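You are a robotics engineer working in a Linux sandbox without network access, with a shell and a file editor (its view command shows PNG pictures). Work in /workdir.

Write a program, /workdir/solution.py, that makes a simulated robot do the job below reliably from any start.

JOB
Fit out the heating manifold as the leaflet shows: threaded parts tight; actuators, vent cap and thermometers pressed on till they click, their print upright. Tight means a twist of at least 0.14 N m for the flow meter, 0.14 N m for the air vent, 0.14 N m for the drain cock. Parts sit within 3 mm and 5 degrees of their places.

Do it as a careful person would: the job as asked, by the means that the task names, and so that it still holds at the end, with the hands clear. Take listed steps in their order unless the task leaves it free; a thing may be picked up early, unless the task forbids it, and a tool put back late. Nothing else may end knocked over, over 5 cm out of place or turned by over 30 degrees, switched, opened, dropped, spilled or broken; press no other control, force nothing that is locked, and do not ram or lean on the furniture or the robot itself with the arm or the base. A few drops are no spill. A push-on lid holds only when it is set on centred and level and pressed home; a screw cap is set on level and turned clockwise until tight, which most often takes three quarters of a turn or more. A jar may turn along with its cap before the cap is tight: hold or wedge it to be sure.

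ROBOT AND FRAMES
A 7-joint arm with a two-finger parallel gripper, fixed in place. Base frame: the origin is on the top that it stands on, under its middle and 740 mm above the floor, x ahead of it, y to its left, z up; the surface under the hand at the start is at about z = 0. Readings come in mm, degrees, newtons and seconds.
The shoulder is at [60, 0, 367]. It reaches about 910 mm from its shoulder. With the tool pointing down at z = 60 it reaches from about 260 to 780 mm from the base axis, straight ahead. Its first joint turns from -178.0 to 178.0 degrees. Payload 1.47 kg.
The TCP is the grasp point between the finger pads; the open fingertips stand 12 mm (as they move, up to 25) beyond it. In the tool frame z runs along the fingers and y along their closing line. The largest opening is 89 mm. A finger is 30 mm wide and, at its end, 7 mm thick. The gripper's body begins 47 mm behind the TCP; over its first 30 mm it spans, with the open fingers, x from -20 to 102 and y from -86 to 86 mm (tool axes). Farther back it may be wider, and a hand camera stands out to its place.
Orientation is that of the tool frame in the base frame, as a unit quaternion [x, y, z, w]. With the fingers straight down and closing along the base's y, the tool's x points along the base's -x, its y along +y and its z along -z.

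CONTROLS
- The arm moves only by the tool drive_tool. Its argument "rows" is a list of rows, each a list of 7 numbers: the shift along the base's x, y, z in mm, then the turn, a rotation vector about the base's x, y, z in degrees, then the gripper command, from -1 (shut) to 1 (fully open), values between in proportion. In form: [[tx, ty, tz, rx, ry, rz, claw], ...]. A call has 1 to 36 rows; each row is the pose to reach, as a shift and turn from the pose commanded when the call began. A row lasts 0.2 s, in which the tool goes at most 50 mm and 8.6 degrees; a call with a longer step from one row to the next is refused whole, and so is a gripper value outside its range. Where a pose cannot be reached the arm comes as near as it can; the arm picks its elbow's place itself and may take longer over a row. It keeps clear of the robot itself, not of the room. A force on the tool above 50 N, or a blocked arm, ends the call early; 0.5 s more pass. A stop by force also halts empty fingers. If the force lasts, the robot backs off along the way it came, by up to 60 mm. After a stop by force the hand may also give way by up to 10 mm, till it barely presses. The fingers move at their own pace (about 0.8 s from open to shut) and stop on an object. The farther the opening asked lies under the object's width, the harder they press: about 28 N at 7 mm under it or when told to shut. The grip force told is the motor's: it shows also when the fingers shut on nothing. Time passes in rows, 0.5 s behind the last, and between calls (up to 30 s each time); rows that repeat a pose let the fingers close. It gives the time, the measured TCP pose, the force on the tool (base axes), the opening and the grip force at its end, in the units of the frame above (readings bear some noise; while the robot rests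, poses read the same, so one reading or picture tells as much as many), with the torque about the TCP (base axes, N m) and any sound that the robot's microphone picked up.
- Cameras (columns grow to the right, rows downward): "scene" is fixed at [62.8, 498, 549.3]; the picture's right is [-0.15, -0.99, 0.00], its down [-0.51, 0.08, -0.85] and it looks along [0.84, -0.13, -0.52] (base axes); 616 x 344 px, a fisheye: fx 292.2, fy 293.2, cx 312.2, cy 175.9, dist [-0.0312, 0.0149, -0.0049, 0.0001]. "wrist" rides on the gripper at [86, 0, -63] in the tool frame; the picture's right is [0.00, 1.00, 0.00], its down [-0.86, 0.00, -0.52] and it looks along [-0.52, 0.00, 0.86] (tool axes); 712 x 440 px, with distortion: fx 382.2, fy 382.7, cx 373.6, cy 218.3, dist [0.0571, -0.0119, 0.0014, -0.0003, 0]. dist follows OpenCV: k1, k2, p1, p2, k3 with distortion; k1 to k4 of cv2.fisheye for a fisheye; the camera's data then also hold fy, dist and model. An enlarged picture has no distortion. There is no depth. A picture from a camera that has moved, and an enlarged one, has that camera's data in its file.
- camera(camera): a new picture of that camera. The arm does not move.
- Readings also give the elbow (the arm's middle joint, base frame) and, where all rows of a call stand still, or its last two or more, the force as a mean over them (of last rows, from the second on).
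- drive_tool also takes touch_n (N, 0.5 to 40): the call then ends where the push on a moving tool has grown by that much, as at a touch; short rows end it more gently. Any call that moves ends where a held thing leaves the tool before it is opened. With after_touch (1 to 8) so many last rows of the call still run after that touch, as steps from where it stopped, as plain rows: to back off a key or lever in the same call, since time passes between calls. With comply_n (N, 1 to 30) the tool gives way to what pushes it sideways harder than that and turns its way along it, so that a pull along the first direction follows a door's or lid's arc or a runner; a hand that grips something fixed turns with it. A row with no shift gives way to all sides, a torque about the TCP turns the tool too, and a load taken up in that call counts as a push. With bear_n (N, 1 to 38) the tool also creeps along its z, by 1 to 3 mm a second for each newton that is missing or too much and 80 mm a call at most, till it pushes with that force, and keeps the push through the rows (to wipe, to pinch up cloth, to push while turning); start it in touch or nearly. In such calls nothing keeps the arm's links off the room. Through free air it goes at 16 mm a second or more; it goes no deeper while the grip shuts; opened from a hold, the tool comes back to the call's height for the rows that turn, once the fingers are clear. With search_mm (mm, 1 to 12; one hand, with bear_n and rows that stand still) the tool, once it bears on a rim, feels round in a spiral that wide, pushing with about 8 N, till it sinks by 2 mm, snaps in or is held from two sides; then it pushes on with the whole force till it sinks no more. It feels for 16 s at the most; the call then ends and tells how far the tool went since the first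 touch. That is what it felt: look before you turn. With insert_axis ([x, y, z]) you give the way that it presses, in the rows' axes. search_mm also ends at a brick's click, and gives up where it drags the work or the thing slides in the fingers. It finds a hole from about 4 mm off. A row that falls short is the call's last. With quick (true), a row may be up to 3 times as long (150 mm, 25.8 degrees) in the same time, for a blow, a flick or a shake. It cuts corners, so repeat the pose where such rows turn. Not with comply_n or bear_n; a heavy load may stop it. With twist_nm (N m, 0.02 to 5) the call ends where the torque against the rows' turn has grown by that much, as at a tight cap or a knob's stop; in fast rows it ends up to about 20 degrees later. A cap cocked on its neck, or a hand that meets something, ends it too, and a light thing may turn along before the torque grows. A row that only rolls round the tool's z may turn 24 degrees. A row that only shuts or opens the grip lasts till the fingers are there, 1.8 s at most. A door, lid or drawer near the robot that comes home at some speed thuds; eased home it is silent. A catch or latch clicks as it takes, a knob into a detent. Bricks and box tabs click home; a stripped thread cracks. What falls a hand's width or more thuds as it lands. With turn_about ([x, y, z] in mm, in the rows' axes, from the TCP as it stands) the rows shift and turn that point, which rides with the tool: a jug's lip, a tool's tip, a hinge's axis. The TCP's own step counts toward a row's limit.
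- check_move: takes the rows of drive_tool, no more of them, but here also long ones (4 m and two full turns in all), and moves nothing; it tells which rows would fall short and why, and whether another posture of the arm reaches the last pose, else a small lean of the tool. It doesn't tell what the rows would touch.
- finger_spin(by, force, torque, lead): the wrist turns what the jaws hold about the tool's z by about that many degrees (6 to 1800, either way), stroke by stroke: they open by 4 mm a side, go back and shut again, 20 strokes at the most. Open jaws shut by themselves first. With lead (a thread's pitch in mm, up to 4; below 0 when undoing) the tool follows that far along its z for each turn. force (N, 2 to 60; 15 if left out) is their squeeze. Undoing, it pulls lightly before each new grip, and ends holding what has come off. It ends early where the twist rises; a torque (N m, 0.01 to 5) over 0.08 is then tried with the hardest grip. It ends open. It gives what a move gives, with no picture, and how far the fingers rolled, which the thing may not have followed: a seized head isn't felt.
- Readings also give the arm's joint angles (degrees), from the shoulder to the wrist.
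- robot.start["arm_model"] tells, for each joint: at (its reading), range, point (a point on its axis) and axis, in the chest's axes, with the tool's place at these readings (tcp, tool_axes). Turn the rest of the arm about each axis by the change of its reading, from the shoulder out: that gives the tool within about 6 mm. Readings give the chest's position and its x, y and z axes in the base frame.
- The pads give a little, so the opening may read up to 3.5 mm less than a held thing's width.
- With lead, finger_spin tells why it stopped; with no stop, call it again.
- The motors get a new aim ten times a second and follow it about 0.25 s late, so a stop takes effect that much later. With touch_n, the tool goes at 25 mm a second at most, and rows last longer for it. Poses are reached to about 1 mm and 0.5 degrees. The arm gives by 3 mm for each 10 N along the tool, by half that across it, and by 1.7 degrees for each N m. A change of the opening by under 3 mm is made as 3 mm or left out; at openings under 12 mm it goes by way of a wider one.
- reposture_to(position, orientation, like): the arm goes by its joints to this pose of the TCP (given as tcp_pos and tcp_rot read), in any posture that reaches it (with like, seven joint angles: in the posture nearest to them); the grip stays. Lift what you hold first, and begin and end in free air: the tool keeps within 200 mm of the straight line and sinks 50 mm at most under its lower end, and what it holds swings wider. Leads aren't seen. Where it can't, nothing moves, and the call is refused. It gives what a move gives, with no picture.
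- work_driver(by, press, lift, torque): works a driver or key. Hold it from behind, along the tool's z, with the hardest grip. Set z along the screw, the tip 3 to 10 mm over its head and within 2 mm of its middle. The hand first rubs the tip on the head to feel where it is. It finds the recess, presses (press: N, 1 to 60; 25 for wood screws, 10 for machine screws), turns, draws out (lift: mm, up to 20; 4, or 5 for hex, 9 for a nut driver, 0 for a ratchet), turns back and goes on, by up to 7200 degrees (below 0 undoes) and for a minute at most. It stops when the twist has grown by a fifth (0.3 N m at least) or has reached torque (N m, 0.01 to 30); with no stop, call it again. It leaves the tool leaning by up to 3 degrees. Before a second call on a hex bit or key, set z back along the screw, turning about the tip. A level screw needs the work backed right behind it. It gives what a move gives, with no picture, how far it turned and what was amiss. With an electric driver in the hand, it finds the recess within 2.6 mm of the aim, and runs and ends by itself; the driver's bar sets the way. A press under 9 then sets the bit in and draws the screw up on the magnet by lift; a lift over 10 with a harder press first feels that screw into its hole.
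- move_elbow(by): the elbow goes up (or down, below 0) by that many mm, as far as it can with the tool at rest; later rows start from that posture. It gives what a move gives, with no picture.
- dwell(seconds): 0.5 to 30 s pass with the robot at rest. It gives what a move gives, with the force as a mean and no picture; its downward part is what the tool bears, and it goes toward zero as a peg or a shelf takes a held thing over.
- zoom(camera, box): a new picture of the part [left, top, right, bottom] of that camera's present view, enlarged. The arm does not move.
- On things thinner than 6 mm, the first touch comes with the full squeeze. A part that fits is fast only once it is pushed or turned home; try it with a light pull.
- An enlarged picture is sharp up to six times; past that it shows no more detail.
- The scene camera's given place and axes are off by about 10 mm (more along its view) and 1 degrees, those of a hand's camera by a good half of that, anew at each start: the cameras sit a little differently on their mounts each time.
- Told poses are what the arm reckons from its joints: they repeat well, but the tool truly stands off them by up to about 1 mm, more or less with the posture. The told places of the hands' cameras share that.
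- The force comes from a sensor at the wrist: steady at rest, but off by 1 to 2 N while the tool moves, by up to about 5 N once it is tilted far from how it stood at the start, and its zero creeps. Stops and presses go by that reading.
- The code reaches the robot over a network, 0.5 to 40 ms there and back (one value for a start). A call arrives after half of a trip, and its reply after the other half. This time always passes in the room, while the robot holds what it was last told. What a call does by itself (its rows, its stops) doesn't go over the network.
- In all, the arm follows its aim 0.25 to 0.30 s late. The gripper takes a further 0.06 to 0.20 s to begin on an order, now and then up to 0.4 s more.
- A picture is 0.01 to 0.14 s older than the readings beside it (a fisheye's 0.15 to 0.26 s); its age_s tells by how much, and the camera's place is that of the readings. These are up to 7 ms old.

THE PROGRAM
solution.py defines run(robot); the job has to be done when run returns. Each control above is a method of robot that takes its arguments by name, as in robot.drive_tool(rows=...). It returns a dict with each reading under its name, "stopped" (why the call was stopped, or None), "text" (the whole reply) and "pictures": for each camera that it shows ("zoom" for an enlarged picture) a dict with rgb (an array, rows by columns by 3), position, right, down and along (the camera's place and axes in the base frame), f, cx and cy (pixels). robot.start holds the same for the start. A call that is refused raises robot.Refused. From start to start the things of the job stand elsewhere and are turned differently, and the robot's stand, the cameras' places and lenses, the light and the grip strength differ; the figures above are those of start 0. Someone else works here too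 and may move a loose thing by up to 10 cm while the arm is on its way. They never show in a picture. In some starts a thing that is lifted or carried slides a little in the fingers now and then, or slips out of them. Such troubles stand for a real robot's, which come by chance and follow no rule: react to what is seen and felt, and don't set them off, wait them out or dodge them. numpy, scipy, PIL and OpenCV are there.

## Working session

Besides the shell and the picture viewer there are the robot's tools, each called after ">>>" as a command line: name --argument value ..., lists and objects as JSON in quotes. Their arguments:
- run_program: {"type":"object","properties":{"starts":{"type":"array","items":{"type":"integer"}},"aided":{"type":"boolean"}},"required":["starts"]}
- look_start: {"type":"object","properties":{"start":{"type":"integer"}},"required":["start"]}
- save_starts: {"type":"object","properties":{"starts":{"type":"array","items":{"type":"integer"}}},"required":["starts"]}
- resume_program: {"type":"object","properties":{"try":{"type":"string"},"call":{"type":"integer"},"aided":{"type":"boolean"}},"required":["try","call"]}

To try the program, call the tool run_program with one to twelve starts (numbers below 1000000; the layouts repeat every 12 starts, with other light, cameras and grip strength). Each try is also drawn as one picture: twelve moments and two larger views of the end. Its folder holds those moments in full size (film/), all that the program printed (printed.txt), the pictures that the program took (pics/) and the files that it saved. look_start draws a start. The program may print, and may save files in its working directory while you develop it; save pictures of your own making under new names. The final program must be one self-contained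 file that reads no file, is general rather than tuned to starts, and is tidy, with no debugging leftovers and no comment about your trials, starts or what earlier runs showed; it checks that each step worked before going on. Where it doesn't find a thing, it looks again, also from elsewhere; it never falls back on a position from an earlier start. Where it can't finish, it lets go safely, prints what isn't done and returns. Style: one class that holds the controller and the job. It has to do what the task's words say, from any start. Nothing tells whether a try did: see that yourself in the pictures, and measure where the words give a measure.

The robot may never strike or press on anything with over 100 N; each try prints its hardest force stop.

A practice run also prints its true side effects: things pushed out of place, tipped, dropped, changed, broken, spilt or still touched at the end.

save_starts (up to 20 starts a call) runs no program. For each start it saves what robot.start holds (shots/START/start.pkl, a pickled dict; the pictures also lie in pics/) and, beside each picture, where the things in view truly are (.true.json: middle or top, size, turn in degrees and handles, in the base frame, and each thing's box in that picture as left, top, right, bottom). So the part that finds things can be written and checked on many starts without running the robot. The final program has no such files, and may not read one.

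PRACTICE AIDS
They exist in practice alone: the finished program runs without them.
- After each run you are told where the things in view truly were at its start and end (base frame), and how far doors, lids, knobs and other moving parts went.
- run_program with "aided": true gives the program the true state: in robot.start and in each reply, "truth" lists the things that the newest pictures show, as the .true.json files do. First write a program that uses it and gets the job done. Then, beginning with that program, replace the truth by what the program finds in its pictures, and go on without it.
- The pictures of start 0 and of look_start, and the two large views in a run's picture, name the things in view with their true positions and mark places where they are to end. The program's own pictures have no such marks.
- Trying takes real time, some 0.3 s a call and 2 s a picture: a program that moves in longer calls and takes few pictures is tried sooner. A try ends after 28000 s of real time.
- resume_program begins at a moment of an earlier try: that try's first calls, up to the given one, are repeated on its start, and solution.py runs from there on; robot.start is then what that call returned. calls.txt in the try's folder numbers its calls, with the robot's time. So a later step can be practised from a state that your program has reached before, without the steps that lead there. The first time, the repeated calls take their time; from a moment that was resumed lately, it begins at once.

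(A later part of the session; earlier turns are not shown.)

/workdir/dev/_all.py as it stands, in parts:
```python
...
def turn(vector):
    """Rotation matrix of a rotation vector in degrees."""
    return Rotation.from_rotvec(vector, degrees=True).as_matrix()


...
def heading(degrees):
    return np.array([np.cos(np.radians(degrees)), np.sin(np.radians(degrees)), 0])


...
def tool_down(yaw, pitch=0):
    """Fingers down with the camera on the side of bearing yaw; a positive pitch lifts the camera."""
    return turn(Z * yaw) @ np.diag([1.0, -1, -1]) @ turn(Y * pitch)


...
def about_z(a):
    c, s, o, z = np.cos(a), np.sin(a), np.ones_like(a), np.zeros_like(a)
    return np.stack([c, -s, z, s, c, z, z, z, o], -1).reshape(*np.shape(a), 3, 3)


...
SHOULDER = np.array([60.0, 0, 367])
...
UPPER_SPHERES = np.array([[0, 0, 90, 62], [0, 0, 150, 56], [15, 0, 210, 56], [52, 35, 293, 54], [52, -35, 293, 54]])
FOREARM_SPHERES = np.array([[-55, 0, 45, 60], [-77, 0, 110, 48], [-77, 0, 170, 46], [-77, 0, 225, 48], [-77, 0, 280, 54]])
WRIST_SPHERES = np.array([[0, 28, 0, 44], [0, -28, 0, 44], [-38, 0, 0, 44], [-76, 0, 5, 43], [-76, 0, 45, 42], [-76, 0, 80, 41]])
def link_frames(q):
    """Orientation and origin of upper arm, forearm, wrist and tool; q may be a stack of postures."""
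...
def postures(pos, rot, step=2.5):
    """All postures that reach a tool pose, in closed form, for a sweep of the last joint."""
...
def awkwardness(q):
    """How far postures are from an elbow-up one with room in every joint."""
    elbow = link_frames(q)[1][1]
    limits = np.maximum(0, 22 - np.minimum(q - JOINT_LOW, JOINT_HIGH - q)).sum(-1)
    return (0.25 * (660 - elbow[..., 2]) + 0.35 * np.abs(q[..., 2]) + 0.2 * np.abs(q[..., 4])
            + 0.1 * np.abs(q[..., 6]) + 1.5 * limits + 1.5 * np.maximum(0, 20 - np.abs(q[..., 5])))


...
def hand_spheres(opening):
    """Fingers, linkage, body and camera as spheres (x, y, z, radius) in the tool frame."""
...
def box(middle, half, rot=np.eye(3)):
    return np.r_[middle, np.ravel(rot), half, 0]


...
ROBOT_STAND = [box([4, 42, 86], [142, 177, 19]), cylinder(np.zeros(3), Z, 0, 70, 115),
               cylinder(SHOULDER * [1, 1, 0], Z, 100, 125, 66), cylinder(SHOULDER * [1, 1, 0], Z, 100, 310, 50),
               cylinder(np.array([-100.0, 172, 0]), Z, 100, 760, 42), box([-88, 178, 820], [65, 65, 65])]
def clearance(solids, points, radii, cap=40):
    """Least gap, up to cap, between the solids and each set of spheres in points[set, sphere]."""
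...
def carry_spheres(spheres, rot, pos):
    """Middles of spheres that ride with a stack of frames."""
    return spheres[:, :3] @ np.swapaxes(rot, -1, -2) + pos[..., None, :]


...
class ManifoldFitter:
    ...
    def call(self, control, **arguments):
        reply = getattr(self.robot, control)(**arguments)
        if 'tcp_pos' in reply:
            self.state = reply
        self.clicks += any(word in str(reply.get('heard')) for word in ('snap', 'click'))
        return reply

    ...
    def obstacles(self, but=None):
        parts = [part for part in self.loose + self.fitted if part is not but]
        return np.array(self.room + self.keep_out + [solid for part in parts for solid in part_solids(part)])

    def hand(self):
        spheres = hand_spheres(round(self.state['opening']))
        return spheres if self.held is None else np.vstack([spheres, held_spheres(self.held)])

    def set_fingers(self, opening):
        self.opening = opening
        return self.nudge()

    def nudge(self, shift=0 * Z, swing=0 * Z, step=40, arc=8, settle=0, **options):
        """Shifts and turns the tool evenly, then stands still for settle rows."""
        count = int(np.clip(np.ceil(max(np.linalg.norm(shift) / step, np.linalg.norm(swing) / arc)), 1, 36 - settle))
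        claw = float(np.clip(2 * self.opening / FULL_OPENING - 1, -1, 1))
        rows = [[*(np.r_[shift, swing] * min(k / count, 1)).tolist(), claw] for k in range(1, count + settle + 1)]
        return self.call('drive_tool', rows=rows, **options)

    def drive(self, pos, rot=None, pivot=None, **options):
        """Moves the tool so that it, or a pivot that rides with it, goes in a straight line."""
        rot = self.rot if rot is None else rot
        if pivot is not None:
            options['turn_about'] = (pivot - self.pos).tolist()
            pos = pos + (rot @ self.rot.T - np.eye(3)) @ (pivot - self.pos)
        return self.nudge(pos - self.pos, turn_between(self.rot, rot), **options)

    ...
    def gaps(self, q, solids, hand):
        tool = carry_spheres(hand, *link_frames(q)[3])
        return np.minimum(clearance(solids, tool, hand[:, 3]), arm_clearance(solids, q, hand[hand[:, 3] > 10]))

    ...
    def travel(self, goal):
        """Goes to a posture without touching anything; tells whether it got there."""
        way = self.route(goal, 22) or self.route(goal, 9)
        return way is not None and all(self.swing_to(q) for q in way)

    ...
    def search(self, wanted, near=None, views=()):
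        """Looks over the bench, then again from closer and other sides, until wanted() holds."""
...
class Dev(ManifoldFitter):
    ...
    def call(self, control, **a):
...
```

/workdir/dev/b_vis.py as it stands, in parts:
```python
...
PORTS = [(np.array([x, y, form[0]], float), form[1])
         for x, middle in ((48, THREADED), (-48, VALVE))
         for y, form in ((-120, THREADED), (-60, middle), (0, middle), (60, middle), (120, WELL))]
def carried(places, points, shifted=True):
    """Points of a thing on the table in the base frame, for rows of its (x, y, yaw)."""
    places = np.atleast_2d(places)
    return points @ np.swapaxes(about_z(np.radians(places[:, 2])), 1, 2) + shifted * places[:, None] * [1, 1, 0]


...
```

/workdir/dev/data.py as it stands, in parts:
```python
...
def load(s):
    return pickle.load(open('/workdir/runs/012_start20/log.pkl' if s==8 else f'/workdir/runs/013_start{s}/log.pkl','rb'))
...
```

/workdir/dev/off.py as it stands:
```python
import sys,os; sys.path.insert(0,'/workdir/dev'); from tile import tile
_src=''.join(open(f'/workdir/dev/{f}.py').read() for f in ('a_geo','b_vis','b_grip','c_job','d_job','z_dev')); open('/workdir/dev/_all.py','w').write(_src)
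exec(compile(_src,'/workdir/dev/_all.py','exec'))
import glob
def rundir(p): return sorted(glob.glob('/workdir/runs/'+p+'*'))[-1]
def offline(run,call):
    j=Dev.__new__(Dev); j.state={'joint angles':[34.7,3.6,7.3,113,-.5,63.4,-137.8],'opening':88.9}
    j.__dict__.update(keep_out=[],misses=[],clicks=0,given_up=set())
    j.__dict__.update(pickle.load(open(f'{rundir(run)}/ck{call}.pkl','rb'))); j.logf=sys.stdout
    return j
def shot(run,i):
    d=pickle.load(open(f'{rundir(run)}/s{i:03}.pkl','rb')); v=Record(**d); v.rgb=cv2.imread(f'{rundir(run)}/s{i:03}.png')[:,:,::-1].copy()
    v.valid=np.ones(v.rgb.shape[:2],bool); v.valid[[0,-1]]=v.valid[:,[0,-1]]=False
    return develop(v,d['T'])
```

View /workdir/runs/029_start3/film.png

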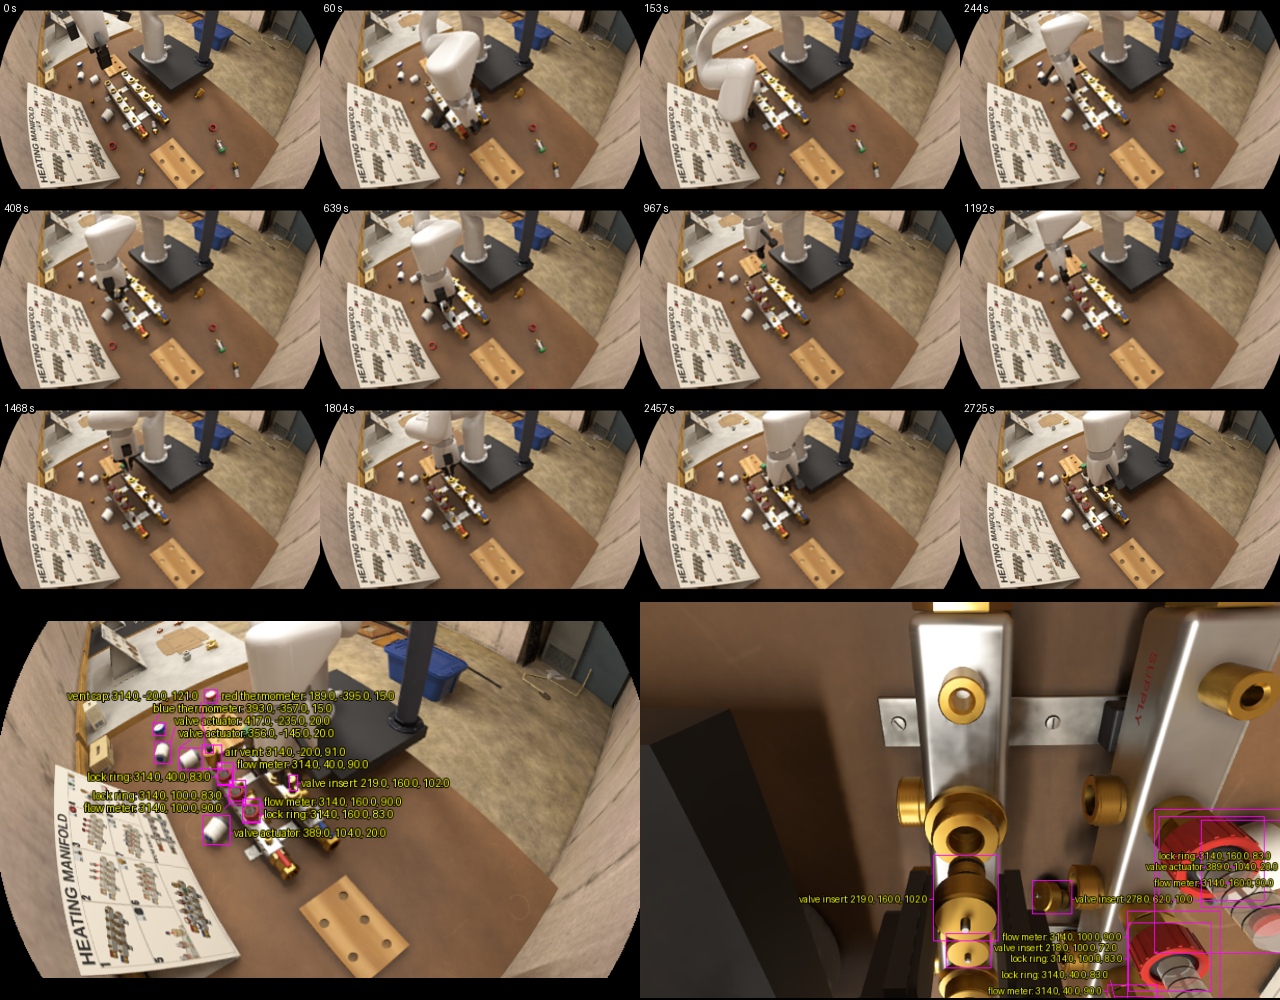

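```bash
cd /workdir
cat > /tmp/t.py <<'P'
import sys; sys.path.insert(0,'/workdir/dev')
from off import *
C=pickle.load(open('/workdir/dev/cal.pkl','rb'))
for s in sorted(C):
    pl=C[s][1]; P=carried(pl,np.array([p for p,_ in PORTS]))[0]
    print(s,pl,np.linalg.norm(P[:,:2]-SHOULDER[:2],axis=1).round().astype(int), P[5,:2],P[9,:2])
P
python3 /tmp/t.py; cat dev/plan.py
```

```text
0 [400.1  23.7 -44.9] [305 336 374 418 465 223 264 312 363 416] [281.4 -27.4] [450.9 142.6]
1 [ 258.6 -117.5  -44.9] [279 272 278 296 324 186 176 185 211 249] [ 139.9 -168.5] [309.4   1.4]
2 [265.5 200.2   0.1] [266 290 323 363 408 177 211 255 304 357] [217.7  80.1] [217.3 320.1]
3 [265.8 100.4   0.1] [255 257 273 300 336 159 163 187 225 271] [218.  -19.7] [217.6 220.3]
4 [266.3 200.8   0.1] [267 291 324 364 409 178 212 256 305 358] [218.5  80.7] [218.2 320.7]
5 [400.3  24.8 -44.9] [305 336 374 418 465 223 264 312 363 417] [281.7 -26.4] [451.  143.7]
6 [265.6 149.8   0.1] [256 269 295 329 370 161 181 217 262 312] [217.9  29.7] [217.4 269.7]
7 [265.9 100.   -0. ] [255 257 273 300 336 159 163 187 225 271] [217.9 -20. ] [217.9 220. ]
8 [216.2 150.2   0. ] [206 223 253 293 339 112 141 185 236 291] [168.2  30.2] [168.1 270.2]
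9 [265.1 199.6   0.1] [266 289 322 363 408 176 210 254 303 356] [217.3  79.5] [216.9 319.5]
10 [265.5 100.8   0.1] [254 257 273 300 336 159 163 187 225 271] [217.7 -19.3] [217.3 220.7]
11 [266.  200.    0.1] [267 290 323 363 408 177 211 255 304 357] [218.3  79.9] [217.6 319.9]
# offline plan of the whole job on the 12 layouts
exec(open('/workdir/dev/off.py').read())
_v=open('/workdir/dev/vt.py').read().split('\n'); exec(_v[0]); exec('\n'.join(_v[2:]))
def world(s):
    f=f'/workdir/dev/world{s}.pkl'
    j=offline('015',29)
    if not os.path.exists(f):
        L,V,pl,lf,H,TR=scene(s)
        j.manifold=pl; j.loose=[]; j.fitted=[]
        j.room=ROBOT_STAND + bench_solids(pl) + manifold_solids(pl) + leaflet_solids(lf)+[holder_solid(h) for h in H]
        for v in V: j.note_parts(v)
        def err(p): return min([np.linalg.norm(middle(p)[:2]-t['centre'][:2]) for t in TR if t['name']==p.kind]+[999])
        print(s,'found',len(j.loose),'false',[(p.kind,middle(p).round()) for p in j.loose if err(p)>8],'missing',j.missing(),'err',np.mean([err(p) for p in j.loose if err(p)<8]))
        pickle.dump((pl,lf,H,[p for p in j.loose if err(p)<8 or len(j.known(p.kind))<=j.to_fit(p.kind)]),open(f,'wb'))
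    pl,lf,H,j.loose=pickle.load(open(f,'rb')); j.manifold=pl; j.fitted=[]
    j.room=ROBOT_STAND + bench_solids(pl) + manifold_solids(pl) + leaflet_solids(lf)+[holder_solid(h) for h in H]
    return j
def simulate(s):
    j=world(s); out=[]; j.state["tcp_pos"]=[400,0,300]
    def go(q):
        w=j.route(q,22) or out.append('r9') or j.route(q,9)
        if w is None: out.append('NOROUTE')
        j.state['joint angles']=q
    j.go=go; j.check=j.log=lambda *a:0
    def drag(part):
        out.append(f'DRAG({part.kind})'); j.forget(part); part.foot=j.port(7)*[1,1,0]-heading(j.manifold[2])*90+heading(j.manifold[2]+90)*100+Z*part.foot[2]; j.loose.append(part); return True
    j.drag=drag
    j.set_fingers=lambda o: j.state.update(opening=o)
    def take(part,plan):
        j.set_fingers(plan.opening); go(plan.postures[1]); j.forget(part); j.held=plan.hold; j.state.update({'opening':plan.hold.width,'joint angles':plan.postures[2]})
        out.append(f'{plan.hold.lean}/{plan.hold.flip}:{plan.cost:.0f},{plan.total:.0f}')
    def put_down(ts):
        for t in ts:
            p=j.plan_place(j.held,t)
            if p: break
        go(p.postures[1]); j.loose.append(Record(kind=j.held.kind,foot=p.foot,axis=p.frame[:,2],tilt=t.tilt,trust=0)); out.append(f'ASIDE({j.held.kind},{t.tilt})'); j.held=None; j.state['joint angles']=p.postures[2]
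    j.take=take; j.put_down=put_down; j.search=lambda *a:False
    steps=j.steps=[Record(kind=k,port=p,part=None) for k,p in STEPS]; t0=time.time()
    j.make_room()
    for st in steps:
        out.append('| '+st.kind.split()[-1][:4]); fit=FITS[st.kind]
        st.part=Record(kind=st.kind,foot=j.port(st.port)+Z*fit.home,axis=Z)
        try:
            j.fetch(st); p=j.plan_place(j.held,j.port_target(st)); go(p.postures[1]); j.held=None; j.state['joint angles']=p.postures[2]
        except Trouble as e: out.append('!!'+str(e))
        j.fitted.append(st.part)
        try:
            if fit.finish in('screw','dial'):
                z=j.stand_over(st.part.foot,[hold_of(st.kind,*x) for x in STANCES],GRIPS[st.kind].width+(15 if fit.finish=='screw' else 10),(120,90,60,45,30)); out.append(f's{z.sweep}'+(f'L{z.hold.lean}' if z.hold.lean else ''))
            z=j.stand_over(st.part.foot,[touch_of(fit.top,fit.straddle,*x) for x in STANCES],fit.straddle); out.extend([f'tL{z.hold.lean}']*bool(z.hold.lean))
        except Trouble as e: out.append('!!'+str(e))
    print(s,f'{time.time()-t0:.0f}s',' '.join(out),flush=True)
if __name__=='__main__':
    for s in sys.argv[1:]: simulate(int(s))
```

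```bash
cd /workdir && cat > dev/e8.py <<'P'


def run(robot):
    j = Dev(robot)
    rng = np.random.default_rng(1)
    j.keep_out = [box([0, 0, 40], [2000, 2000, 45]), box([750, 0, 150], [290, 2000, 150]), box([0, 900, 500], [2000, 150, 500])]
    j.drive(j.pos * [1, 1, 0] + Z * 400)
    j.set_fingers(30)
    data = []
    def swing_to(goal, depth=0):
        start = j.joints
        path = link_frames(np.linspace(start, goal, 9))[3][1]
        if (np.linalg.norm(path - np.linspace(path[0], path[-1], 9), axis=1).max() < 90 and path[:, 2].min() > path[[0, -1], 2].min() - 25):
            rot, pos = link_frames(goal)[3]
            try:
                j.call('reposture_to', position=pos.tolist(), like=goal.tolist(), orientation=Rotation.from_matrix(rot).as_quat().tolist())
                data.append(('ok', j.joints, start, goal))
                return True
            except robot.Refused:
                data.append(('refused', goal, start, depth))
                if depth > 2:
                    return False
        return swing_to((start + goal) / 2, depth + 1) and swing_to(goal, depth + 1)
    j.swing_to = swing_to
    n = 0
    while n < 110:
        az = rng.uniform(-70, 40)
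        pos = SHOULDER * [1, 1, 0] + heading(az) * rng.uniform(170, 260) + Z * rng.uniform(125, 190)
        rot = turn(heading(az + 90 + rng.normal() * 45) * rng.choice([0, 0, 10, 20, 30])) @ tool_down(rng.uniform(0, 360))
        q = postures(pos, rot)
        if not len(q):
            continue
        g = j.gaps(q, j.obstacles(), j.hand())
        q = q[(g > 16) & (awkwardness(q) < awkwardness(q).min() + 40)]
        if not len(q):
            continue
        if not j.travel(q[rng.integers(len(q))]):
            continue
        n += 1
        start, q0 = j.pos, j.joints
        r = j.nudge(-heading(az + rng.normal() * 20) * 140, step=4)
        data.append(('probe', j.joints, q0, r['stopped'], r['text']))
        j.drive(start, step=10)
        data.append(('ok', j.joints, None, None))
        if n == 1:
            print(j.call('check_move', rows=[[*(-heading(az) * k * 30), 0, 0, 0, 0] for k in range(1, 6)]))
        pickle.dump(data, open('probe.pkl', 'wb'))
P
./m e8
```

```text
(no output)
```

>>> run_program --starts '[0]'

```text
start 0: the program ran to its end; ended at 1702 s after 609 calls; force stops 0; side effects: none; picture: runs/030_start0/film.png
truly, at the start (base frame, mm): lock ring middle [566.0, 417.0, 7.0], turned -12.0 degrees; valve insert middle [329.0, 147.0, 15.0], turned 22.0 degrees; lock ring middle [320.0, 212.0, 7.0], turned -158.0 degrees; valve insert middle [291.0, -115.0, 15.0], turned 86.0 degrees; lock ring middle [672.0, 68.0, 7.0], turned 129.0 degrees; flow meter middle [467.0, 241.0, 11.0], turned 13.0 degrees; valve actuator middle [351.0, -157.0, 20.0], turned -147.0 degrees; flow meter middle [349.0, 351.0, 11.0], turned -56.0 degrees; flow meter middle [592.0, 62.0, 11.0], turned 97.0 degrees; valve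 actuator middle [325.0, -241.0, 20.0], turned -59.0 degrees; red thermometer middle [404.0, 37.0, 15.0], turned 21.0 degrees; blue thermometer middle [190.0, -308.0, 15.0], turned -145.0 degrees; air vent middle [549.0, 156.0, 17.0], turned -50.0 degrees; vent cap middle [382.0, 195.0, 7.0], turned -40.0 degrees; drain cock middle [436.0, 429.0, 14.0], turned 170.0 degrees; meter holder middle [651.0, 247.0, 6.0], turned -135.0 degrees
truly, at the end (base frame, mm): lock ring middle [566.0, 417.0, 7.0], turned -12.0 degrees; valve insert middle [329.0, 147.0, 15.0], turned 22.0 degrees; lock ring middle [320.0, 212.0, 7.0], turned -158.0 degrees; valve insert middle [291.0, -115.0, 15.0], turned 86.0 degrees; lock ring middle [672.0, 68.0, 7.0], turned 129.0 degrees; valve insert middle [134.0, -345.0, 15.0], turned -1.0 degrees; flow meter middle [467.0, 241.0, 11.0], turned 13.0 degrees; valve actuator middle [351.0, -157.0, 20.0], turned -147.0 degrees; flow meter middle [349.0, 351.0, 11.0], turned -56.0 degrees; valve actuator middle [12.0, -241.0, 20.0], turned -67.0 degrees; valve actuator middle [325.0, -241.0, 20.0], turned -59.0 degrees; blue thermometer middle [190.0, -308.0, 15.0], turned -145.0 degrees; air vent middle [549.0, 156.0, 17.0], turned -50.0 degrees; vent cap middle [382.0, 195.0, 7.0], turned -40.0 degrees; drain cock middle [436.0, 429.0, 14.0], turned 170.0 degrees; insert holder middle [160.0, -160.0, 8.0], turned -135.0 degrees
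{'stopped': None, 'text': "would fall short: row 3, 4, 5 (row 3: the arm would meet the robot's body; short by 15.0 mm and 0.0 degrees; no clear posture reaches the last pose from here)", 'would fall short': "row 3, 4, 5 (row 3: the arm would meet the robot's body; short by 15.0 mm and 0.0 degrees; no clear posture reaches the last pose from here)", 'pictures': {}}
```

```bash
cd /workdir && cat > /tmp/t.py <<'P'
import sys,re; sys.path.insert(0,'/workdir/dev')
from off import *
D=pickle.load(open(rundir('030')+'/probe.pkl','rb'))
from collections import Counter
print(Counter(d[0] for d in D))
def parts(q):
    q=q[None]; f=link_frames(q); H=hand_spheres(30)
    up,fo,wr,to=(carry_spheres(s,*x) for s,x in zip((UPPER_SPHERES,FOREARM_SPHERES,WRIST_SPHERES,H),f))
    cam=H[:,0]>45; fing=H[:,3]<15; fing&=~cam; body=~cam&~fing
    G={'fo':(fo,FOREARM_SPHERES[:,3]),'wr':(wr,WRIST_SPHERES[:,3]),'cam':(to[:,cam],H[cam,3]),'bod':(to[:,body],H[body,3]),'fin':(to[:,fing],H[fing,3])}
    joint=SHOULDER+about_z(np.radians(q[:,0]))[:,None,:,1]*np.array([[-25.0],[25]])
    out={}
    for k,(p,r) in G.items():
        out[k+'-plate']=clearance(ROBOT_STAND[:2],p,r,200)[0]; out[k+'-col']=clearance(ROBOT_STAND[2:4],p,r,200)[0]
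        for n,(P,R) in {'sh':(joint,np.array([50,50])),'up':(up[:,:3],UPPER_SPHERES[:3,3]-8)}.items():
            if k=='fo' and n=='up': continue
            out[k+'-'+n]=(np.linalg.norm(P[:,:,None]-p[:,None],axis=-1)-R[:,None]-r).min()
    return out
for d in D:
    if d[0]=='probe':
        m=re.search(r'\(row \d+: ([^;(]*)',d[4]); why=(d[3] or '')[-32:] or (m and m[1][-24:])
        o=sorted(parts(d[1]).items(),key=lambda x:x[1])[:3]
        print(d[1].round().astype(int),' '.join(f'{k}:{v:.0f}' for k,v in o),why)
P
python3 /tmp/t.py | cut -c1-130
```

```text
Counter({'ok': 464, 'probe': 110, 'refused': 32})
[-109   12  111  160  154  -26   54] cam-col:15 wr-sh:56 fin-plate:60 ld meet the robot's body
[  66 -116  -81  181  -71  122  -74] wr-sh:-4 fo-sh:-3 fin-col:21 joint 2, 4 at its end 
[-18 -36  21 181  14  54 -55] fin-plate:14 fo-sh:14 fin-col:16 ld meet the robot's body
[-103  -47   31  176   26   80  -42] fin-col:16 bod-col:18 fo-sh:33 None
[  37 -108  -91  181  -90  108  115] wr-sh:-7 fo-sh:-4 fo-col:37 joint 4 at its end 
[ 71 -31 -56 172 -31  64  62] fin-plate:10 fin-col:19 fo-sh:48 ld meet the robot's body
[119  92 -93 167  59 104  65] fin-col:26 fin-plate:28 bod-col:52 ld meet the robot's body
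[ 80 -45 -39 175 -29  68  -4] fin-plate:37 fo-sh:37 fin-col:46 None
[-58 -37 -28 181 -26  56  52] fin-plate:-2 fo-sh:13 fin-col:23 None
[  6   6 -10 157 168 -36 -40] fin-plate:14 fin-col:21 bod-col:38 ld meet the robot's body
[ 53 -36 -48 174 137 -40 -65] wr-sh:4 bod-col:18 fin-col:19 None
[ 110   39 -144  171 -150  -47   92] wr-sh:6 bod-col:11 bod-sh:11 ld meet the robot's body
[-95  11 130 164 160 -25  -5] cam-col:13 fin-plate:21 wr-sh:39 ld meet the robot's body
[ -48  -25   43  165 -152  -38   17] wr-sh:36 fin-col:41 bod-sh:47 ld meet the robot's body
[-17 -33 -49 175 -19  61 -30] fin-plate:6 fin-col:19 fo-sh:35 ld meet the robot's body
[  72  -49  -62  173  -29   70 -130] cam-col:21 fin-plate:29 fin-col:33 None
[ 46 -19 -45 170 150 -27 104] fin-plate:13 wr-sh:14 fin-col:20 ld meet the robot's body
[  8 -56   6 180   0  75  66] fin-col:15 fo-sh:24 bod-col:30 ld meet the robot's body
[ 12 -52 -53 172 -36  84 136] fin-col:15 bod-col:34 fin-plate:40 ld meet the robot's body
[-31 -34  41 175  13  61  -6] fin-col:21 fin-plate:24 fo-sh:35 ld meet the robot's body
[ -7 -35   2 179   9  56 -18] fo-sh:34 fin-plate:35 bod-col:47 None
[ 30 -54  25 181  13  70  70] fo-sh:13 fin-col:15 bod-col:33 ld meet the robot's body
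[   7 -116  -90  181  -89  116   78] wr-sh:-8 fo-sh:-5 fin-plate:28 joint 2, 4 at its end 
[ -13  -49  -53  176  130  -52 -122] wr-sh:1 bod-col:3 fo-sh:26 ld meet the robot's body
[  6 -34 -39 175 -27  57 -96] fin-plate:23 fo-sh:35 fin-col:41 None
[  37 -116  -81  181  -80  116   26] wr-sh:-7 fo-sh:-5 fo-col:47 joint 2, 4 at its end 
[ 64 -34 -53 163 141 -46  42] cam-col:2 cam-sh:38 wr-sh:51 ld meet the robot's body
[ -80  -12   40  168 -160  -23   51] fin-plate:3 fin-col:17 wr-sh:23 ld meet the robot's body
[ 65 -87 -59 181 -51  93 122] fo-sh:-1 wr-sh:5 fin-col:16 ld meet the robot's body
[-123  -27   80  161 -145  -30 -115] fin-plate:9 fin-col:52 wr-sh:59 ld meet the robot's body
[  58   44 -118  177 -120  -45   32] fin-plate:5 wr-sh:7 fin-col:15 ld meet the robot's body
[  3 -70 -38 181 -36  89  66] fo-sh:7 bod-col:13 wr-sh:19 ld meet the robot's body
[-141  -41   50  170   37   78   93] fin-plate:36 cam-col:45 fin-col:50 None
[ 115  -31  -56  175  130  -34 -114] fin-plate:0 bod-col:6 wr-sh:6 ld meet the robot's body
[-154   24  152  169  160  -35  -94] wr-sh:16 fin-col:19 bod-col:22 ld meet the robot's body
[ 32 -47  34 177  27  69  13] fo-sh:30 fin-plate:34 fin-col:41 None
[  43 -116  -84  181  -76  124  -12] wr-sh:-7 fo-sh:-5 fin-col:20 joint 2, 4 at its end 
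[ -8 -47 -28 181 -22  66   1] fo-sh:13 fin-col:24 fin-plate:25 ld meet the robot's body
[ -76  -25   80  160 -144  -42   59] fin-plate:32 fin-col:39 bod-col:55 ld meet the robot's body
[ 155   34 -140  173 -146  -40   86] wr-sh:2 bod-col:11 fin-col:24 ld meet the robot's body
[-159   91  102  165  -56  114   83] fin-plate:35 fin-col:35 bod-col:47 None
[ -38   11  -17  161 -136  -38 -105] cam-col:11 cam-plate:58 bod-col:71 ld meet the robot's body
[  2 -62 -59 181 -56  71 176] fo-sh:-0 wr-sh:3 fin-plate:16 joint 4, 7 at its end 
[  60  -40  -47  174  138  -45 -140] wr-sh:4 bod-col:8 bod-sh:29 ld meet the robot's body
[-97 100 100 168 -52 109  21] fin-col:38 bod-col:44 fin-plate:47 None
[  46 -116  -71  181  -67  125  -78] fo-sh:-4 wr-sh:-3 cam-col:13 joint 2, 4 at its end 
[-160   16  122  160  148  -41   42] cam-col:-4 fin-plate:36 cam-sh:44 ld meet the robot's body
[  93  -57  -73  169  -48   86 -145] cam-col:1 fin-plate:22 fin-col:27 ld meet the robot's body
[ -99  -18   64  160 -148  -32  -31] cam-col:13 fin-plate:57 wr-sh:61 ld meet the robot's body
[ -68  -17   35  168 -159  -28  140] bod-col:12 fin-plate:20 wr-sh:21 ld meet the robot's body
[  83   16  -80  160 -147  -42    7] fin-plate:15 fin-col:19 bod-col:36 ld meet the robot's body
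[ 33 -17 -74 163 142 -27  99] fin-plate:-3 cam-col:52 wr-sh:54 ld meet the robot's body
[  34  -41   12  179   -8   67 -103] fin-col:24 fo-sh:28 fin-plate:33 ld meet the robot's body
[-24 -40  15 180  15  60 -81] fo-sh:20 fin-col:22 fin-plate:28 ld meet the robot's body
[ 71 -43 -52 176 131 -46 -61] wr-sh:3 bod-col:17 fin-col:23 ld meet the robot's body
[ 94 -32 -75 168 136 -40 100] cam-col:4 fin-plate:9 fin-col:15 ld meet the robot's body
[ 42 -48 -49 171 136 -54 -41] wr-sh:15 fin-col:16 bod-sh:17 ld meet the robot's body
[ -4 -63 -39 181 -25  77  25] fo-sh:7 bod-col:17 wr-sh:23 ld meet the robot's body
[ -23  -45    4  178   -8   75 -112] fin-col:12 cam-col:23 bod-col:29 ld meet the robot's body
[-35 -26  52 172  14  56  23] fin-plate:29 fin-col:41 fo-sh:50 None
[  85   40 -111  161   40   78 -126] fin-plate:63 fin-col:75 fo-sh:98 None
[-127    7  137  161  148  -41   85] cam-col:8 fin-plate:54 wr-sh:55 ld meet the robot's body
[  78   21 -119  161 -146  -34  -44] cam-col:7 fin-plate:54 wr-sh:59 ld meet the robot's body
[   1  -30  -43  170  -41   67 -124] fin-plate:20 cam-col:21 fo-sh:59 None
[ -31  -19   34  169 -158  -29  165] bod-col:12 wr-sh:20 fin-plate:26 ld meet the robot's body
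[ 82 -56 -56 172 128 -61  -5] fin-col:22 wr-sh:22 bod-sh:25 None
[ 35 -35 -62 172 -28  62  95] fin-plate:17 fin-col:21 fo-sh:43 ld meet the robot's body
[ 32 -38  29 176   6  66 -16] fin-col:27 fin-plate:30 fo-sh:34 ld meet the robot's body
[ -94  -26   77  158 -152  -38  -19] cam-col:5 fin-plate:53 cam-sh:60 ld meet the robot's body
[ -84   41   99  160  -44   73 -114] fin-plate:52 cam-col:60 fin-col:71 None
[-48   6  78 152 173 -47 -11] cam-col:4 cam-sh:27 fin-col:49 ld meet the robot's body
[ 87 -35 -58 172 -37  68 -72] fin-plate:10 fin-col:17 fo-sh:46 ld meet the robot's body
[   5  -27   34  168 -139  -33   56] fin-plate:36 wr-sh:36 bod-col:59 None
[  27   36 -137  168 -146  -46  -19] cam-col:-0 wr-sh:24 bod-sh:32 ld meet the robot's body
[-147   23  155  169  162  -33 -105] wr-sh:15 bod-col:20 fin-col:22 ld meet the robot's body
[ -96  -18   52  162 -170  -35   47] fin-col:30 fin-plate:31 cam-col:32 None
[  -3  -22  -15  164 -173  -38   51] fin-col:21 bod-col:31 wr-sh:42 ld meet the robot's body
[  -9 -115  -69  181  -60  122    4] fo-sh:-2 wr-sh:-0 fin-col:17 ld meet the robot's body
[-112  -26   26  168 -162  -38  131] bod-col:9 wr-sh:19 bod-sh:31 ld meet the robot's body
[ 40 -56 -40 178 -20  69  94] fo-sh:23 fin-col:34 wr-sh:40 None
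[-50 -40  28 179  27  61  51] fo-sh:20 fin-plate:23 fin-col:28 None
[-120   23  125  162  146  -36   59] cam-col:5 wr-sh:53 cam-sh:63 ld meet the robot's body
[ 16 -43  34 177   9  68 -68] fin-col:17 fo-sh:27 bod-col:35 ld meet the robot's body
[ 47 -42 -33 181 -32  61 153] fo-sh:9 fin-plate:11 fin-col:15 ld meet the robot's body
[ 72 -47 -55 178 -50  78  71] fin-plate:9 fo-sh:16 fin-col:18 ld meet the robot's body
[-151   18  124  162  151  -31 -134] fin-plate:26 bod-col:48 wr-sh:51 ld meet the robot's body
[ 36 -82 -52 181 -46  88 125] fo-sh:1 wr-sh:9 fin-col:18 ld meet the robot's body
[-17 -78 -53 181 -55  98  56] fo-sh:1 wr-sh:6 bod-col:14 None
[-40 -30 -24 175  -3  62  79] fin-plate:14 fin-col:19 fo-sh:41 ld meet the robot's body
[-43 -40 -24 176 -19  74  18] fin-col:18 bod-col:26 fin-plate:37 ld meet the robot's body
[-80  24 132 163 150 -37  20] cam-col:6 fin-plate:44 wr-sh:47 ld meet the robot's body
[-139   28  132  162  149  -42 -150] bod-sh:44 bod-col:47 wr-sh:50 ld meet the robot's body
[-14 -51 -57 178 -46  70 -29] fin-plate:5 fo-sh:15 fin-col:20 None
[  41  -33  -58  163  -19   68 -104] fin-plate:73 fin-col:76 fo-sh:89 None
[-84 -55  25 180  36  72 -77] fo-sh:16 wr-sh:27 fin-plate:41 ld meet the robot's body
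[-138   50  113  165  122  -57 -134] fin-plate:44 wr-sh:60 bod-col:66 ld meet the robot's body
[-150   19  128  159  158  -46    7] cam-col:1 cam-sh:24 wr-sh:49 ld meet the robot's body
[ 144   27  -98  162 -144  -32 -109] fin-plate:-1 fin-col:42 bod-col:57 ld meet the robot's body
[ 130   23 -114  165 -152  -39  -97] fin-col:17 fin-plate:24 bod-col:30 ld meet the robot's body
[ -28  -28  -24  170  162  -38 -105] wr-sh:11 bod-col:14 fin-col:20 ld meet the robot's body
[  21  -48  -23  178  -28   69 -127] cam-col:5 fo-sh:27 wr-sh:41 ld meet the robot's body
[  89   20 -134  171 -147  -27   12] fin-plate:5 wr-sh:12 fin-col:19 ld meet the robot's body
[  78 -113  -86  181  -85  113  133] wr-sh:-8 fo-sh:-6 fin-plate:35 joint 4 at its end 
[  71  -30  -54  173  134  -34 -124] bod-col:13 wr-sh:14 fin-plate:28 ld meet the robot's body
[-132   32  101  162  137  -44   21] fin-plate:15 cam-col:20 fin-col:42 ld meet the robot's body
[ 28 -32 -17 177 -23  54 116] fo-sh:34 fin-plate:36 fin-col:45 None
[ 49 -26 -48 171 143 -33  -9] wr-sh:16 fin-plate:18 fin-col:19 ld meet the robot's body
[  52 -104  -68  181  -70  123    6] wr-sh:-2 fo-sh:-1 fin-col:22 ld meet the robot's body
[ 81 -43 -52 168 -25  77 149] fin-col:40 fin-plate:51 cam-col:60 None
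[ 38 -65 -48 178 -34  82 -20] fo-sh:19 fin-col:23 wr-sh:30 ld meet the robot's body
```

```bash
cd /workdir && cat > /tmp/t2.py <<'P'
exec(open('/tmp/t.py').read().split("for d in D:")[0])
def more(q):
    o=parts(q); f=link_frames(q[None]); H=hand_spheres(30)
    up,fo,wr,to=(carry_spheres(s,*x) for s,x in zip((UPPER_SPHERES,FOREARM_SPHERES,WRIST_SPHERES,H),f))
    o['up-mast']=clearance(ROBOT_STAND[4:],up,UPPER_SPHERES[:,3],300)[0]; o['fo-mast']=clearance(ROBOT_STAND[4:],fo,FOREARM_SPHERES[:,3],300)[0]
    o['up-plate']=clearance(ROBOT_STAND[:2],up[:,2:],UPPER_SPHERES[2:,3],300)[0]
    return o,f
lim={'fin-col':23,'cam-col':15,'bod-col':14,'wr-sh':7,'fo-sh':2}
for d in D:
    if d[0]=='probe' and 'meet' in d[4]:
        o,f=more(d[1])
        if all(o[k]>v for k,v in lim.items()):
            s=sorted(o.items(),key=lambda x:x[1])[:3]
            print(d[1].round().astype(int),' '.join(f'{k}:{v:.0f}' for k,v in s),'tcp',f[3][1][0].round(),'elbow',f[1][1][0].round(),'moved',np.linalg.norm(link_frames(d[2])[3][1]-f[3][1][0]).round())
print('refused')
for d in D:
    if d[0]=='refused' and d[3]>0:
        o,f=more(d[1]); s=sorted(o.items(),key=lambda x:x[1])[:3]
        print(d[3],d[2].round().astype(int),d[1].round().astype(int),' '.join(f'{k}:{v:.0f}' for k,v in s))
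ok=[more(d[1])[0] for d in D if d[0]=='ok']
print({k:round(min(o[k] for o in ok)) for k in ok[0]})
for q in ([-73,-26.7,49.4,163.3,-147.6,-39.4,7.1],[-124.6,0.1,67.9,164.9,97.1,-11.5,-64]):
    print(sorted([(round(v),k) for k,v in more(np.array(q))[0].items()])[:4])
P
python3 /tmp/t2.py | cut -c1-170
```

```text
Counter({'ok': 464, 'probe': 110, 'refused': 32})
[-109   12  111  160  154  -26   54] cam-col:15 wr-sh:56 fin-plate:60 tcp [231. -26. 134.] elbow [ 93. -56. 657.] moved 83.0
[119  92 -93 167  59 104  65] up-mast:-25 fin-col:26 fin-plate:28 tcp [175. -18. 152.] elbow [-37. 281. 360.] moved 136.0
[ -48  -25   43  165 -152  -38   17] wr-sh:36 fin-col:41 up-mast:45 tcp [206.  24. 172.] elbow [ 28.  90. 649.] moved 108.0
[-123  -27   80  161 -145  -30 -115] fin-plate:9 fin-col:52 wr-sh:59 tcp [ 182. -114.  131.] elbow [171.  76. 632.] moved 30.0
[ -8 -47 -28 181 -22  66   1] fo-sh:13 fin-col:24 fin-plate:25 tcp [156. -52. 158.] elbow [-125.    2.  600.] moved 122.0
[ -76  -25   80  160 -144  -42   59] fin-plate:32 fin-col:39 bod-col:55 tcp [194.  51. 150.] elbow [ 83. 124. 637.] moved 32.0
[ 33 -17 -74 163 142 -27  99] fin-plate:-3 cam-col:52 wr-sh:54 tcp [ 156. -143.  127.] elbow [ 27. -82. 651.] moved 56.0
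[  34  -41   12  179   -8   67 -103] fin-col:24 fo-sh:28 fin-plate:33 tcp [166.  27. 169.] elbow [-71. -77. 623.] moved 70.0
[ -4 -63 -39 181 -25  77  25] fo-sh:7 bod-col:17 wr-sh:23 tcp [160. -30. 177.] elbow [-184.  -14.  537.] moved 136.0
[ 32 -38  29 176   6  66 -16] fin-col:27 fin-plate:30 fo-sh:34 tcp [152.  60. 166.] elbow [-75. -54. 627.] moved 93.0
[-151   18  124  162  151  -31 -134] fin-plate:26 bod-col:48 wr-sh:51 tcp [ 188. -105.  151.] elbow [ 28. -67. 655.] moved 44.0
[-139   28  132  162  149  -42 -150] bod-sh:44 bod-col:47 wr-sh:50 tcp [209. -65. 185.] elbow [  6. -98. 643.] moved 48.0
[-84 -55  25 180  36  72 -77] fo-sh:16 wr-sh:27 up-mast:38 tcp [165. -98. 178.] elbow [ 62. 214. 574.] moved 115.0
[-138   50  113  165  122  -57 -134] fin-plate:44 wr-sh:60 bod-col:66 tcp [ 175. -134.  172.] elbow [ -65. -179.  570.] moved 33.0
[ 144   27  -98  162 -144  -32 -109] up-mast:-24 fin-plate:-1 fo-mast:39 tcp [160. 113. 130.] elbow [-14. 117. 631.] moved 93.0
[-132   32  101  162  137  -44   21] fin-plate:15 cam-col:20 fin-col:42 tcp [ 152. -103.  146.] elbow [   1. -144.  621.] moved 53.0
[ 38 -65 -48 178 -34  82 -20] fo-sh:19 fin-col:23 wr-sh:30 tcp [166.  16. 181.] elbow [-114. -186.  522.] moved 92.0
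refused
1 [ 11 -22  51 150  44  -5 -95] [ -40   22  105  167  115  -39 -115] wr-sh:62 fin-plate:65 fo-sh:67
2 [  -8    0   72  159   78  -22 -103] [ -40   22  105  167  115  -39 -115] wr-sh:62 fin-plate:65 fo-sh:67
3 [  -8    0   72  159   78  -22 -103] [ -24   11   89  163   96  -30 -109] wr-sh:82 fo-sh:85 fin-plate:104
1 [117   5 -63 162 -45 -34  38] [122  -7 -38 176  60 -32 -25] wr-sh:29 fo-sh:32 wr-col:43
2 [122  -1 -53 169   8 -33   6] [122  -7 -38 176  60 -32 -25] wr-sh:29 fo-sh:32 wr-col:43
3 [122  -4 -45 173  34 -33 -10] [122  -7 -38 176  60 -32 -25] wr-sh:29 fo-sh:32 wr-col:43
1 [  3 -24   0 171  48  27 -85] [ 34 -31 -14 175  88   3 -91] wr-sh:40 fo-sh:46 wr-col:75
2 [ 19 -28  -7 173  68  14 -88] [ 34 -31 -14 175  88   3 -91] wr-sh:40 fo-sh:46 wr-col:75
3 [ 27 -29 -10 174  76   8 -89] [ 34 -31 -14 175  88   3 -91] wr-sh:40 fo-sh:46 wr-col:75
1 [-128   32   92  156  110  -57   -3] [-136   48   97  162  111  -52   -5] fin-plate:20 bod-plate:76 wr-sh:88
2 [-132   39   94  159  111  -54   -4] [-136   48   97  162  111  -52   -5] fin-plate:20 bod-plate:76 wr-sh:88
3 [-132   39   94  159  111  -54   -4] [-134   43   95  160  111  -53   -5] fin-plate:35 bod-plate:84 wr-sh:96
1 [101 -24 -61 164 107 -45 -52] [100 -26 -46 175  77 -55 -37] wr-sh:29 fo-sh:34 wr-col:62
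2 [ 96 -23 -49 170  93 -47 -45] [100 -26 -46 175  77 -55 -37] wr-sh:29 fo-sh:34 wr-col:62
3 [ 93 -22 -42 172  86 -48 -40] [100 -26 -46 175  77 -55 -37] wr-sh:29 fo-sh:34 wr-col:62
1 [-129    2  128  156  148  -39   73] [-69 -10  68 164  99  -9  92] wr-sh:80 fo-sh:83 cam-plate:104
2 [-99  -4  98 160 123 -24  82] [-69 -10  68 164  99  -9  92] wr-sh:80 fo-sh:83 cam-plate:104
3 [-99  -4  98 160 123 -24  82] [-84  -7  83 162 111 -17  87] cam-plate:89 wr-sh:90 fo-sh:91
1 [-120    1  119  156  147  -22 -112] [ -94   -6   87  159  125  -12 -108] wr-sh:96 fo-sh:104 up-mast:125
2 [-118    0  115  158  131  -18 -104] [ -94   -6   87  159  125  -12 -108] wr-sh:96 fo-sh:104 up-mast:125
3 [-109   -1  106  160  121  -16  -99] [ -94   -6   87  159  125  -12 -108] wr-sh:96 fo-sh:104 up-mast:125
1 [ 56  -8  -5 161  31  20  34] [  0   1  67 165  95 -22   2] wr-sh:71 fo-sh:75 up-mast:77
2 [ 29  -3  29 163  63  -1  18] [  0   1  67 165  95 -22   2] wr-sh:71 fo-sh:75 up-mast:77
3 [ 28  -1  35 165  77 -12  12] [  0   1  67 165  95 -22   2] wr-sh:71 fo-sh:75 up-mast:77
1 [-54   9  71 158 121 -35   5] [-62  -1  54 172  95 -32   2] wr-sh:43 fo-sh:48 wr-col:59
2 [-54   9  71 158 121 -35   5] [-58   4  62 165 108 -34   3] wr-sh:77 fo-sh:80 fin-plate:97
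3 [-56   6  66 161 115 -34   3] [-58   4  62 165 108 -34   3] wr-sh:77 fo-sh:80 fin-plate:97
{'fo-plate': 184, 'fo-col': 91, 'fo-sh': 36, 'wr-plate': 106, 'wr-col': 61, 'wr-sh': 24, 'wr-up': 82, 'cam-plate': 59, 'cam-col': 20, 'cam-sh': 48, 'cam-up': 89, 'bod-pla
[(45, 'wr-sh'), (49, 'cam-col'), (53, 'bod-sh'), (55, 'fin-col')]
[(74, 'wr-sh'), (78, 'fo-sh'), (99, 'wr-col'), (101, 'bod-plate')]
```

```bash
cd /workdir && cat > /tmp/t2.py <<'P'
exec(open('/tmp/t.py').read().split("for d in D:")[0])
H=hand_spheres(30); cam=H[:,0]>45; tip=(H[:,3]<10); kn=(H[:,3]==14)&~cam; body=~cam&~tip&~kn
rows=[]
for d in D:
    if d[0]=='probe' and abs(d[1][4])<60 and d[1][3]<180:
        q=d[1]; f=link_frames(q[None]); to=carry_spheres(H,*f[3])
        g=[clearance([ROBOT_STAND[k]],to[:,m],H[m,3],200)[0] for k in (2,3,0) for m in (tip,kn,body,cam)]
        rows.append(('meet' in d[4],np.round(g).astype(int),f[3][1][0].round()))
print('flange tip kn body cam | column tip kn body cam | plate')
for r in sorted(rows,key=lambda r:(r[0],r[1][:8].min())): print(*r)
import pickle
st=pickle.load(open('/workdir/shots/0/start.pkl','rb')); print([x['range'] for x in st['arm_model']['joints']] if isinstance(st['arm_model'],dict) and 'joints' in st['arm_model'] else st['arm_model'])
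P
python3 /tmp/t2.py | cut -c1-170
```

```text
Counter({'ok': 464, 'probe': 110, 'refused': 32})
flange tip kn body cam | column tip kn body cam | plate
False [ 31  69  99 135  16  36  18 120  41  78 103  89] [105. -78. 180.]
False [ 20  52  80 123  32  28  44 119   5  44  71  96] [ 124. -100.  142.]
False [ 33  69  97 126  36  52  62  21  29  70 100 142] [148.  83. 163.]
False [ 75  98 120  95  91 102 103  21  20  57  87 111] [ 139. -140.  157.]
False [ 30  60  87 119  41  28  47 112  23  64  94  76] [177. -45. 148.]
False [ 59  94 121 133  55  34  52 105  60 101 132 133] [182.  65. 185.]
False [ 38  80 110 150  35  56  47 145  35  73 101  90] [124. -91. 173.]
False [ 45  86 116 161  38  53  44 138  47  87 116 121] [148.  72. 185.]
False [ 59 100 131 140  40  54  68  60  51  92 123 152] [157.  81. 187.]
False [ 41  70  96 107  55  51  67  75  23  64  95 111] [186. -63. 143.]
False [ 41  81 110 156  42  54  51 139  34  74 103 103] [119. 111. 170.]
False [ 41  73  99 159  56  74  66 161  29  68  97 145] [193. -12. 139.]
False [ 52  92 120 108  50  58  69  45  36  71  98 116] [  85. -129.  174.]
False [ 47  70  92 138  63  45  63 110  36  71  99 133] [206.   6. 145.]
False [ 46  85 114 165  54  68  56 151  37  78 106  87] [154.  96. 168.]
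False [ 47  77 103 164  63  77  47 152  35  75 103 154] [194.  10. 150.]
False [ 71 103 128 110  87 108 120  60  52  86 111 112] [220.  47. 140.]
False [ 75 110 136 179  82  80  99 152  63 103 132 177] [217. -59. 169.]
False [ 76 111 138 162  76  82  99 104  73 112 141 164] [222. -10. 176.]
True [ 27  68  98 116  38  61  75   1  22  62  90 135] [166.  49. 156.]
True [ 55  92 119 108  60  68  68   5  53  94 124 127] [190. -30. 174.]
True [ 33  74 104 106  12  18  29  23  44  78 106 122] [126. -65. 182.]
True [ 38  80 110 140  18  15  34  80  40  76 103 134] [133. -71. 179.]
True [17 55 85 92 29 32 50 75 10 48 75 75] [163.  54. 142.]
True [ 30  70  99 107  28  17  35  99  43  83 108  70] [167.  30. 172.]
True [ 18  43  70 132  34  45  20 121   9  43  67 123] [164.   0. 143.]
True [ 29  68  99 134  18  41  26 129  37  75 102  82] [ 85. -92. 173.]
True [ 19  58  88 140  35  55  57 147  10  50  78 126] [170.  37. 139.]
True [ 19  59  88 138  30  48  51 137   6  41  63 101] [143. -73. 145.]
True [ 19  59  90 102  27  22  42  96  14  51  75  72] [140. -77. 154.]
True [ 21  59  88 142  36  57  40 144  24  62  91 129] [170. -31. 151.]
True [ 21  53  82 109  34  32  51 111  17  59  89  75] [177. -11. 139.]
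True [ 42  83 113 149  23  29  39 117  52  93 124 137] [166.  16. 181.]
True [ 33  73 100  84  27  24  37  36  33  70  95  93] [166.  27. 169.]
True [ 26  61  91 121  31  34  52  68  28  70 100 122] [175. -18. 152.]
True [ 27  65  93 137  28  46  36 135  30  69  95  72] [152.  60. 166.]
{'at': [34.66, 3.62, 7.26, 113.01, -0.51, 63.42, -137.84], 'range': [[-175.0, 175.0], [-116.0, 118.0], [-175.0, 175.0], [-3.0, 181.0], [-175.0, 175.0], [-95.0, 178.0], [-
```

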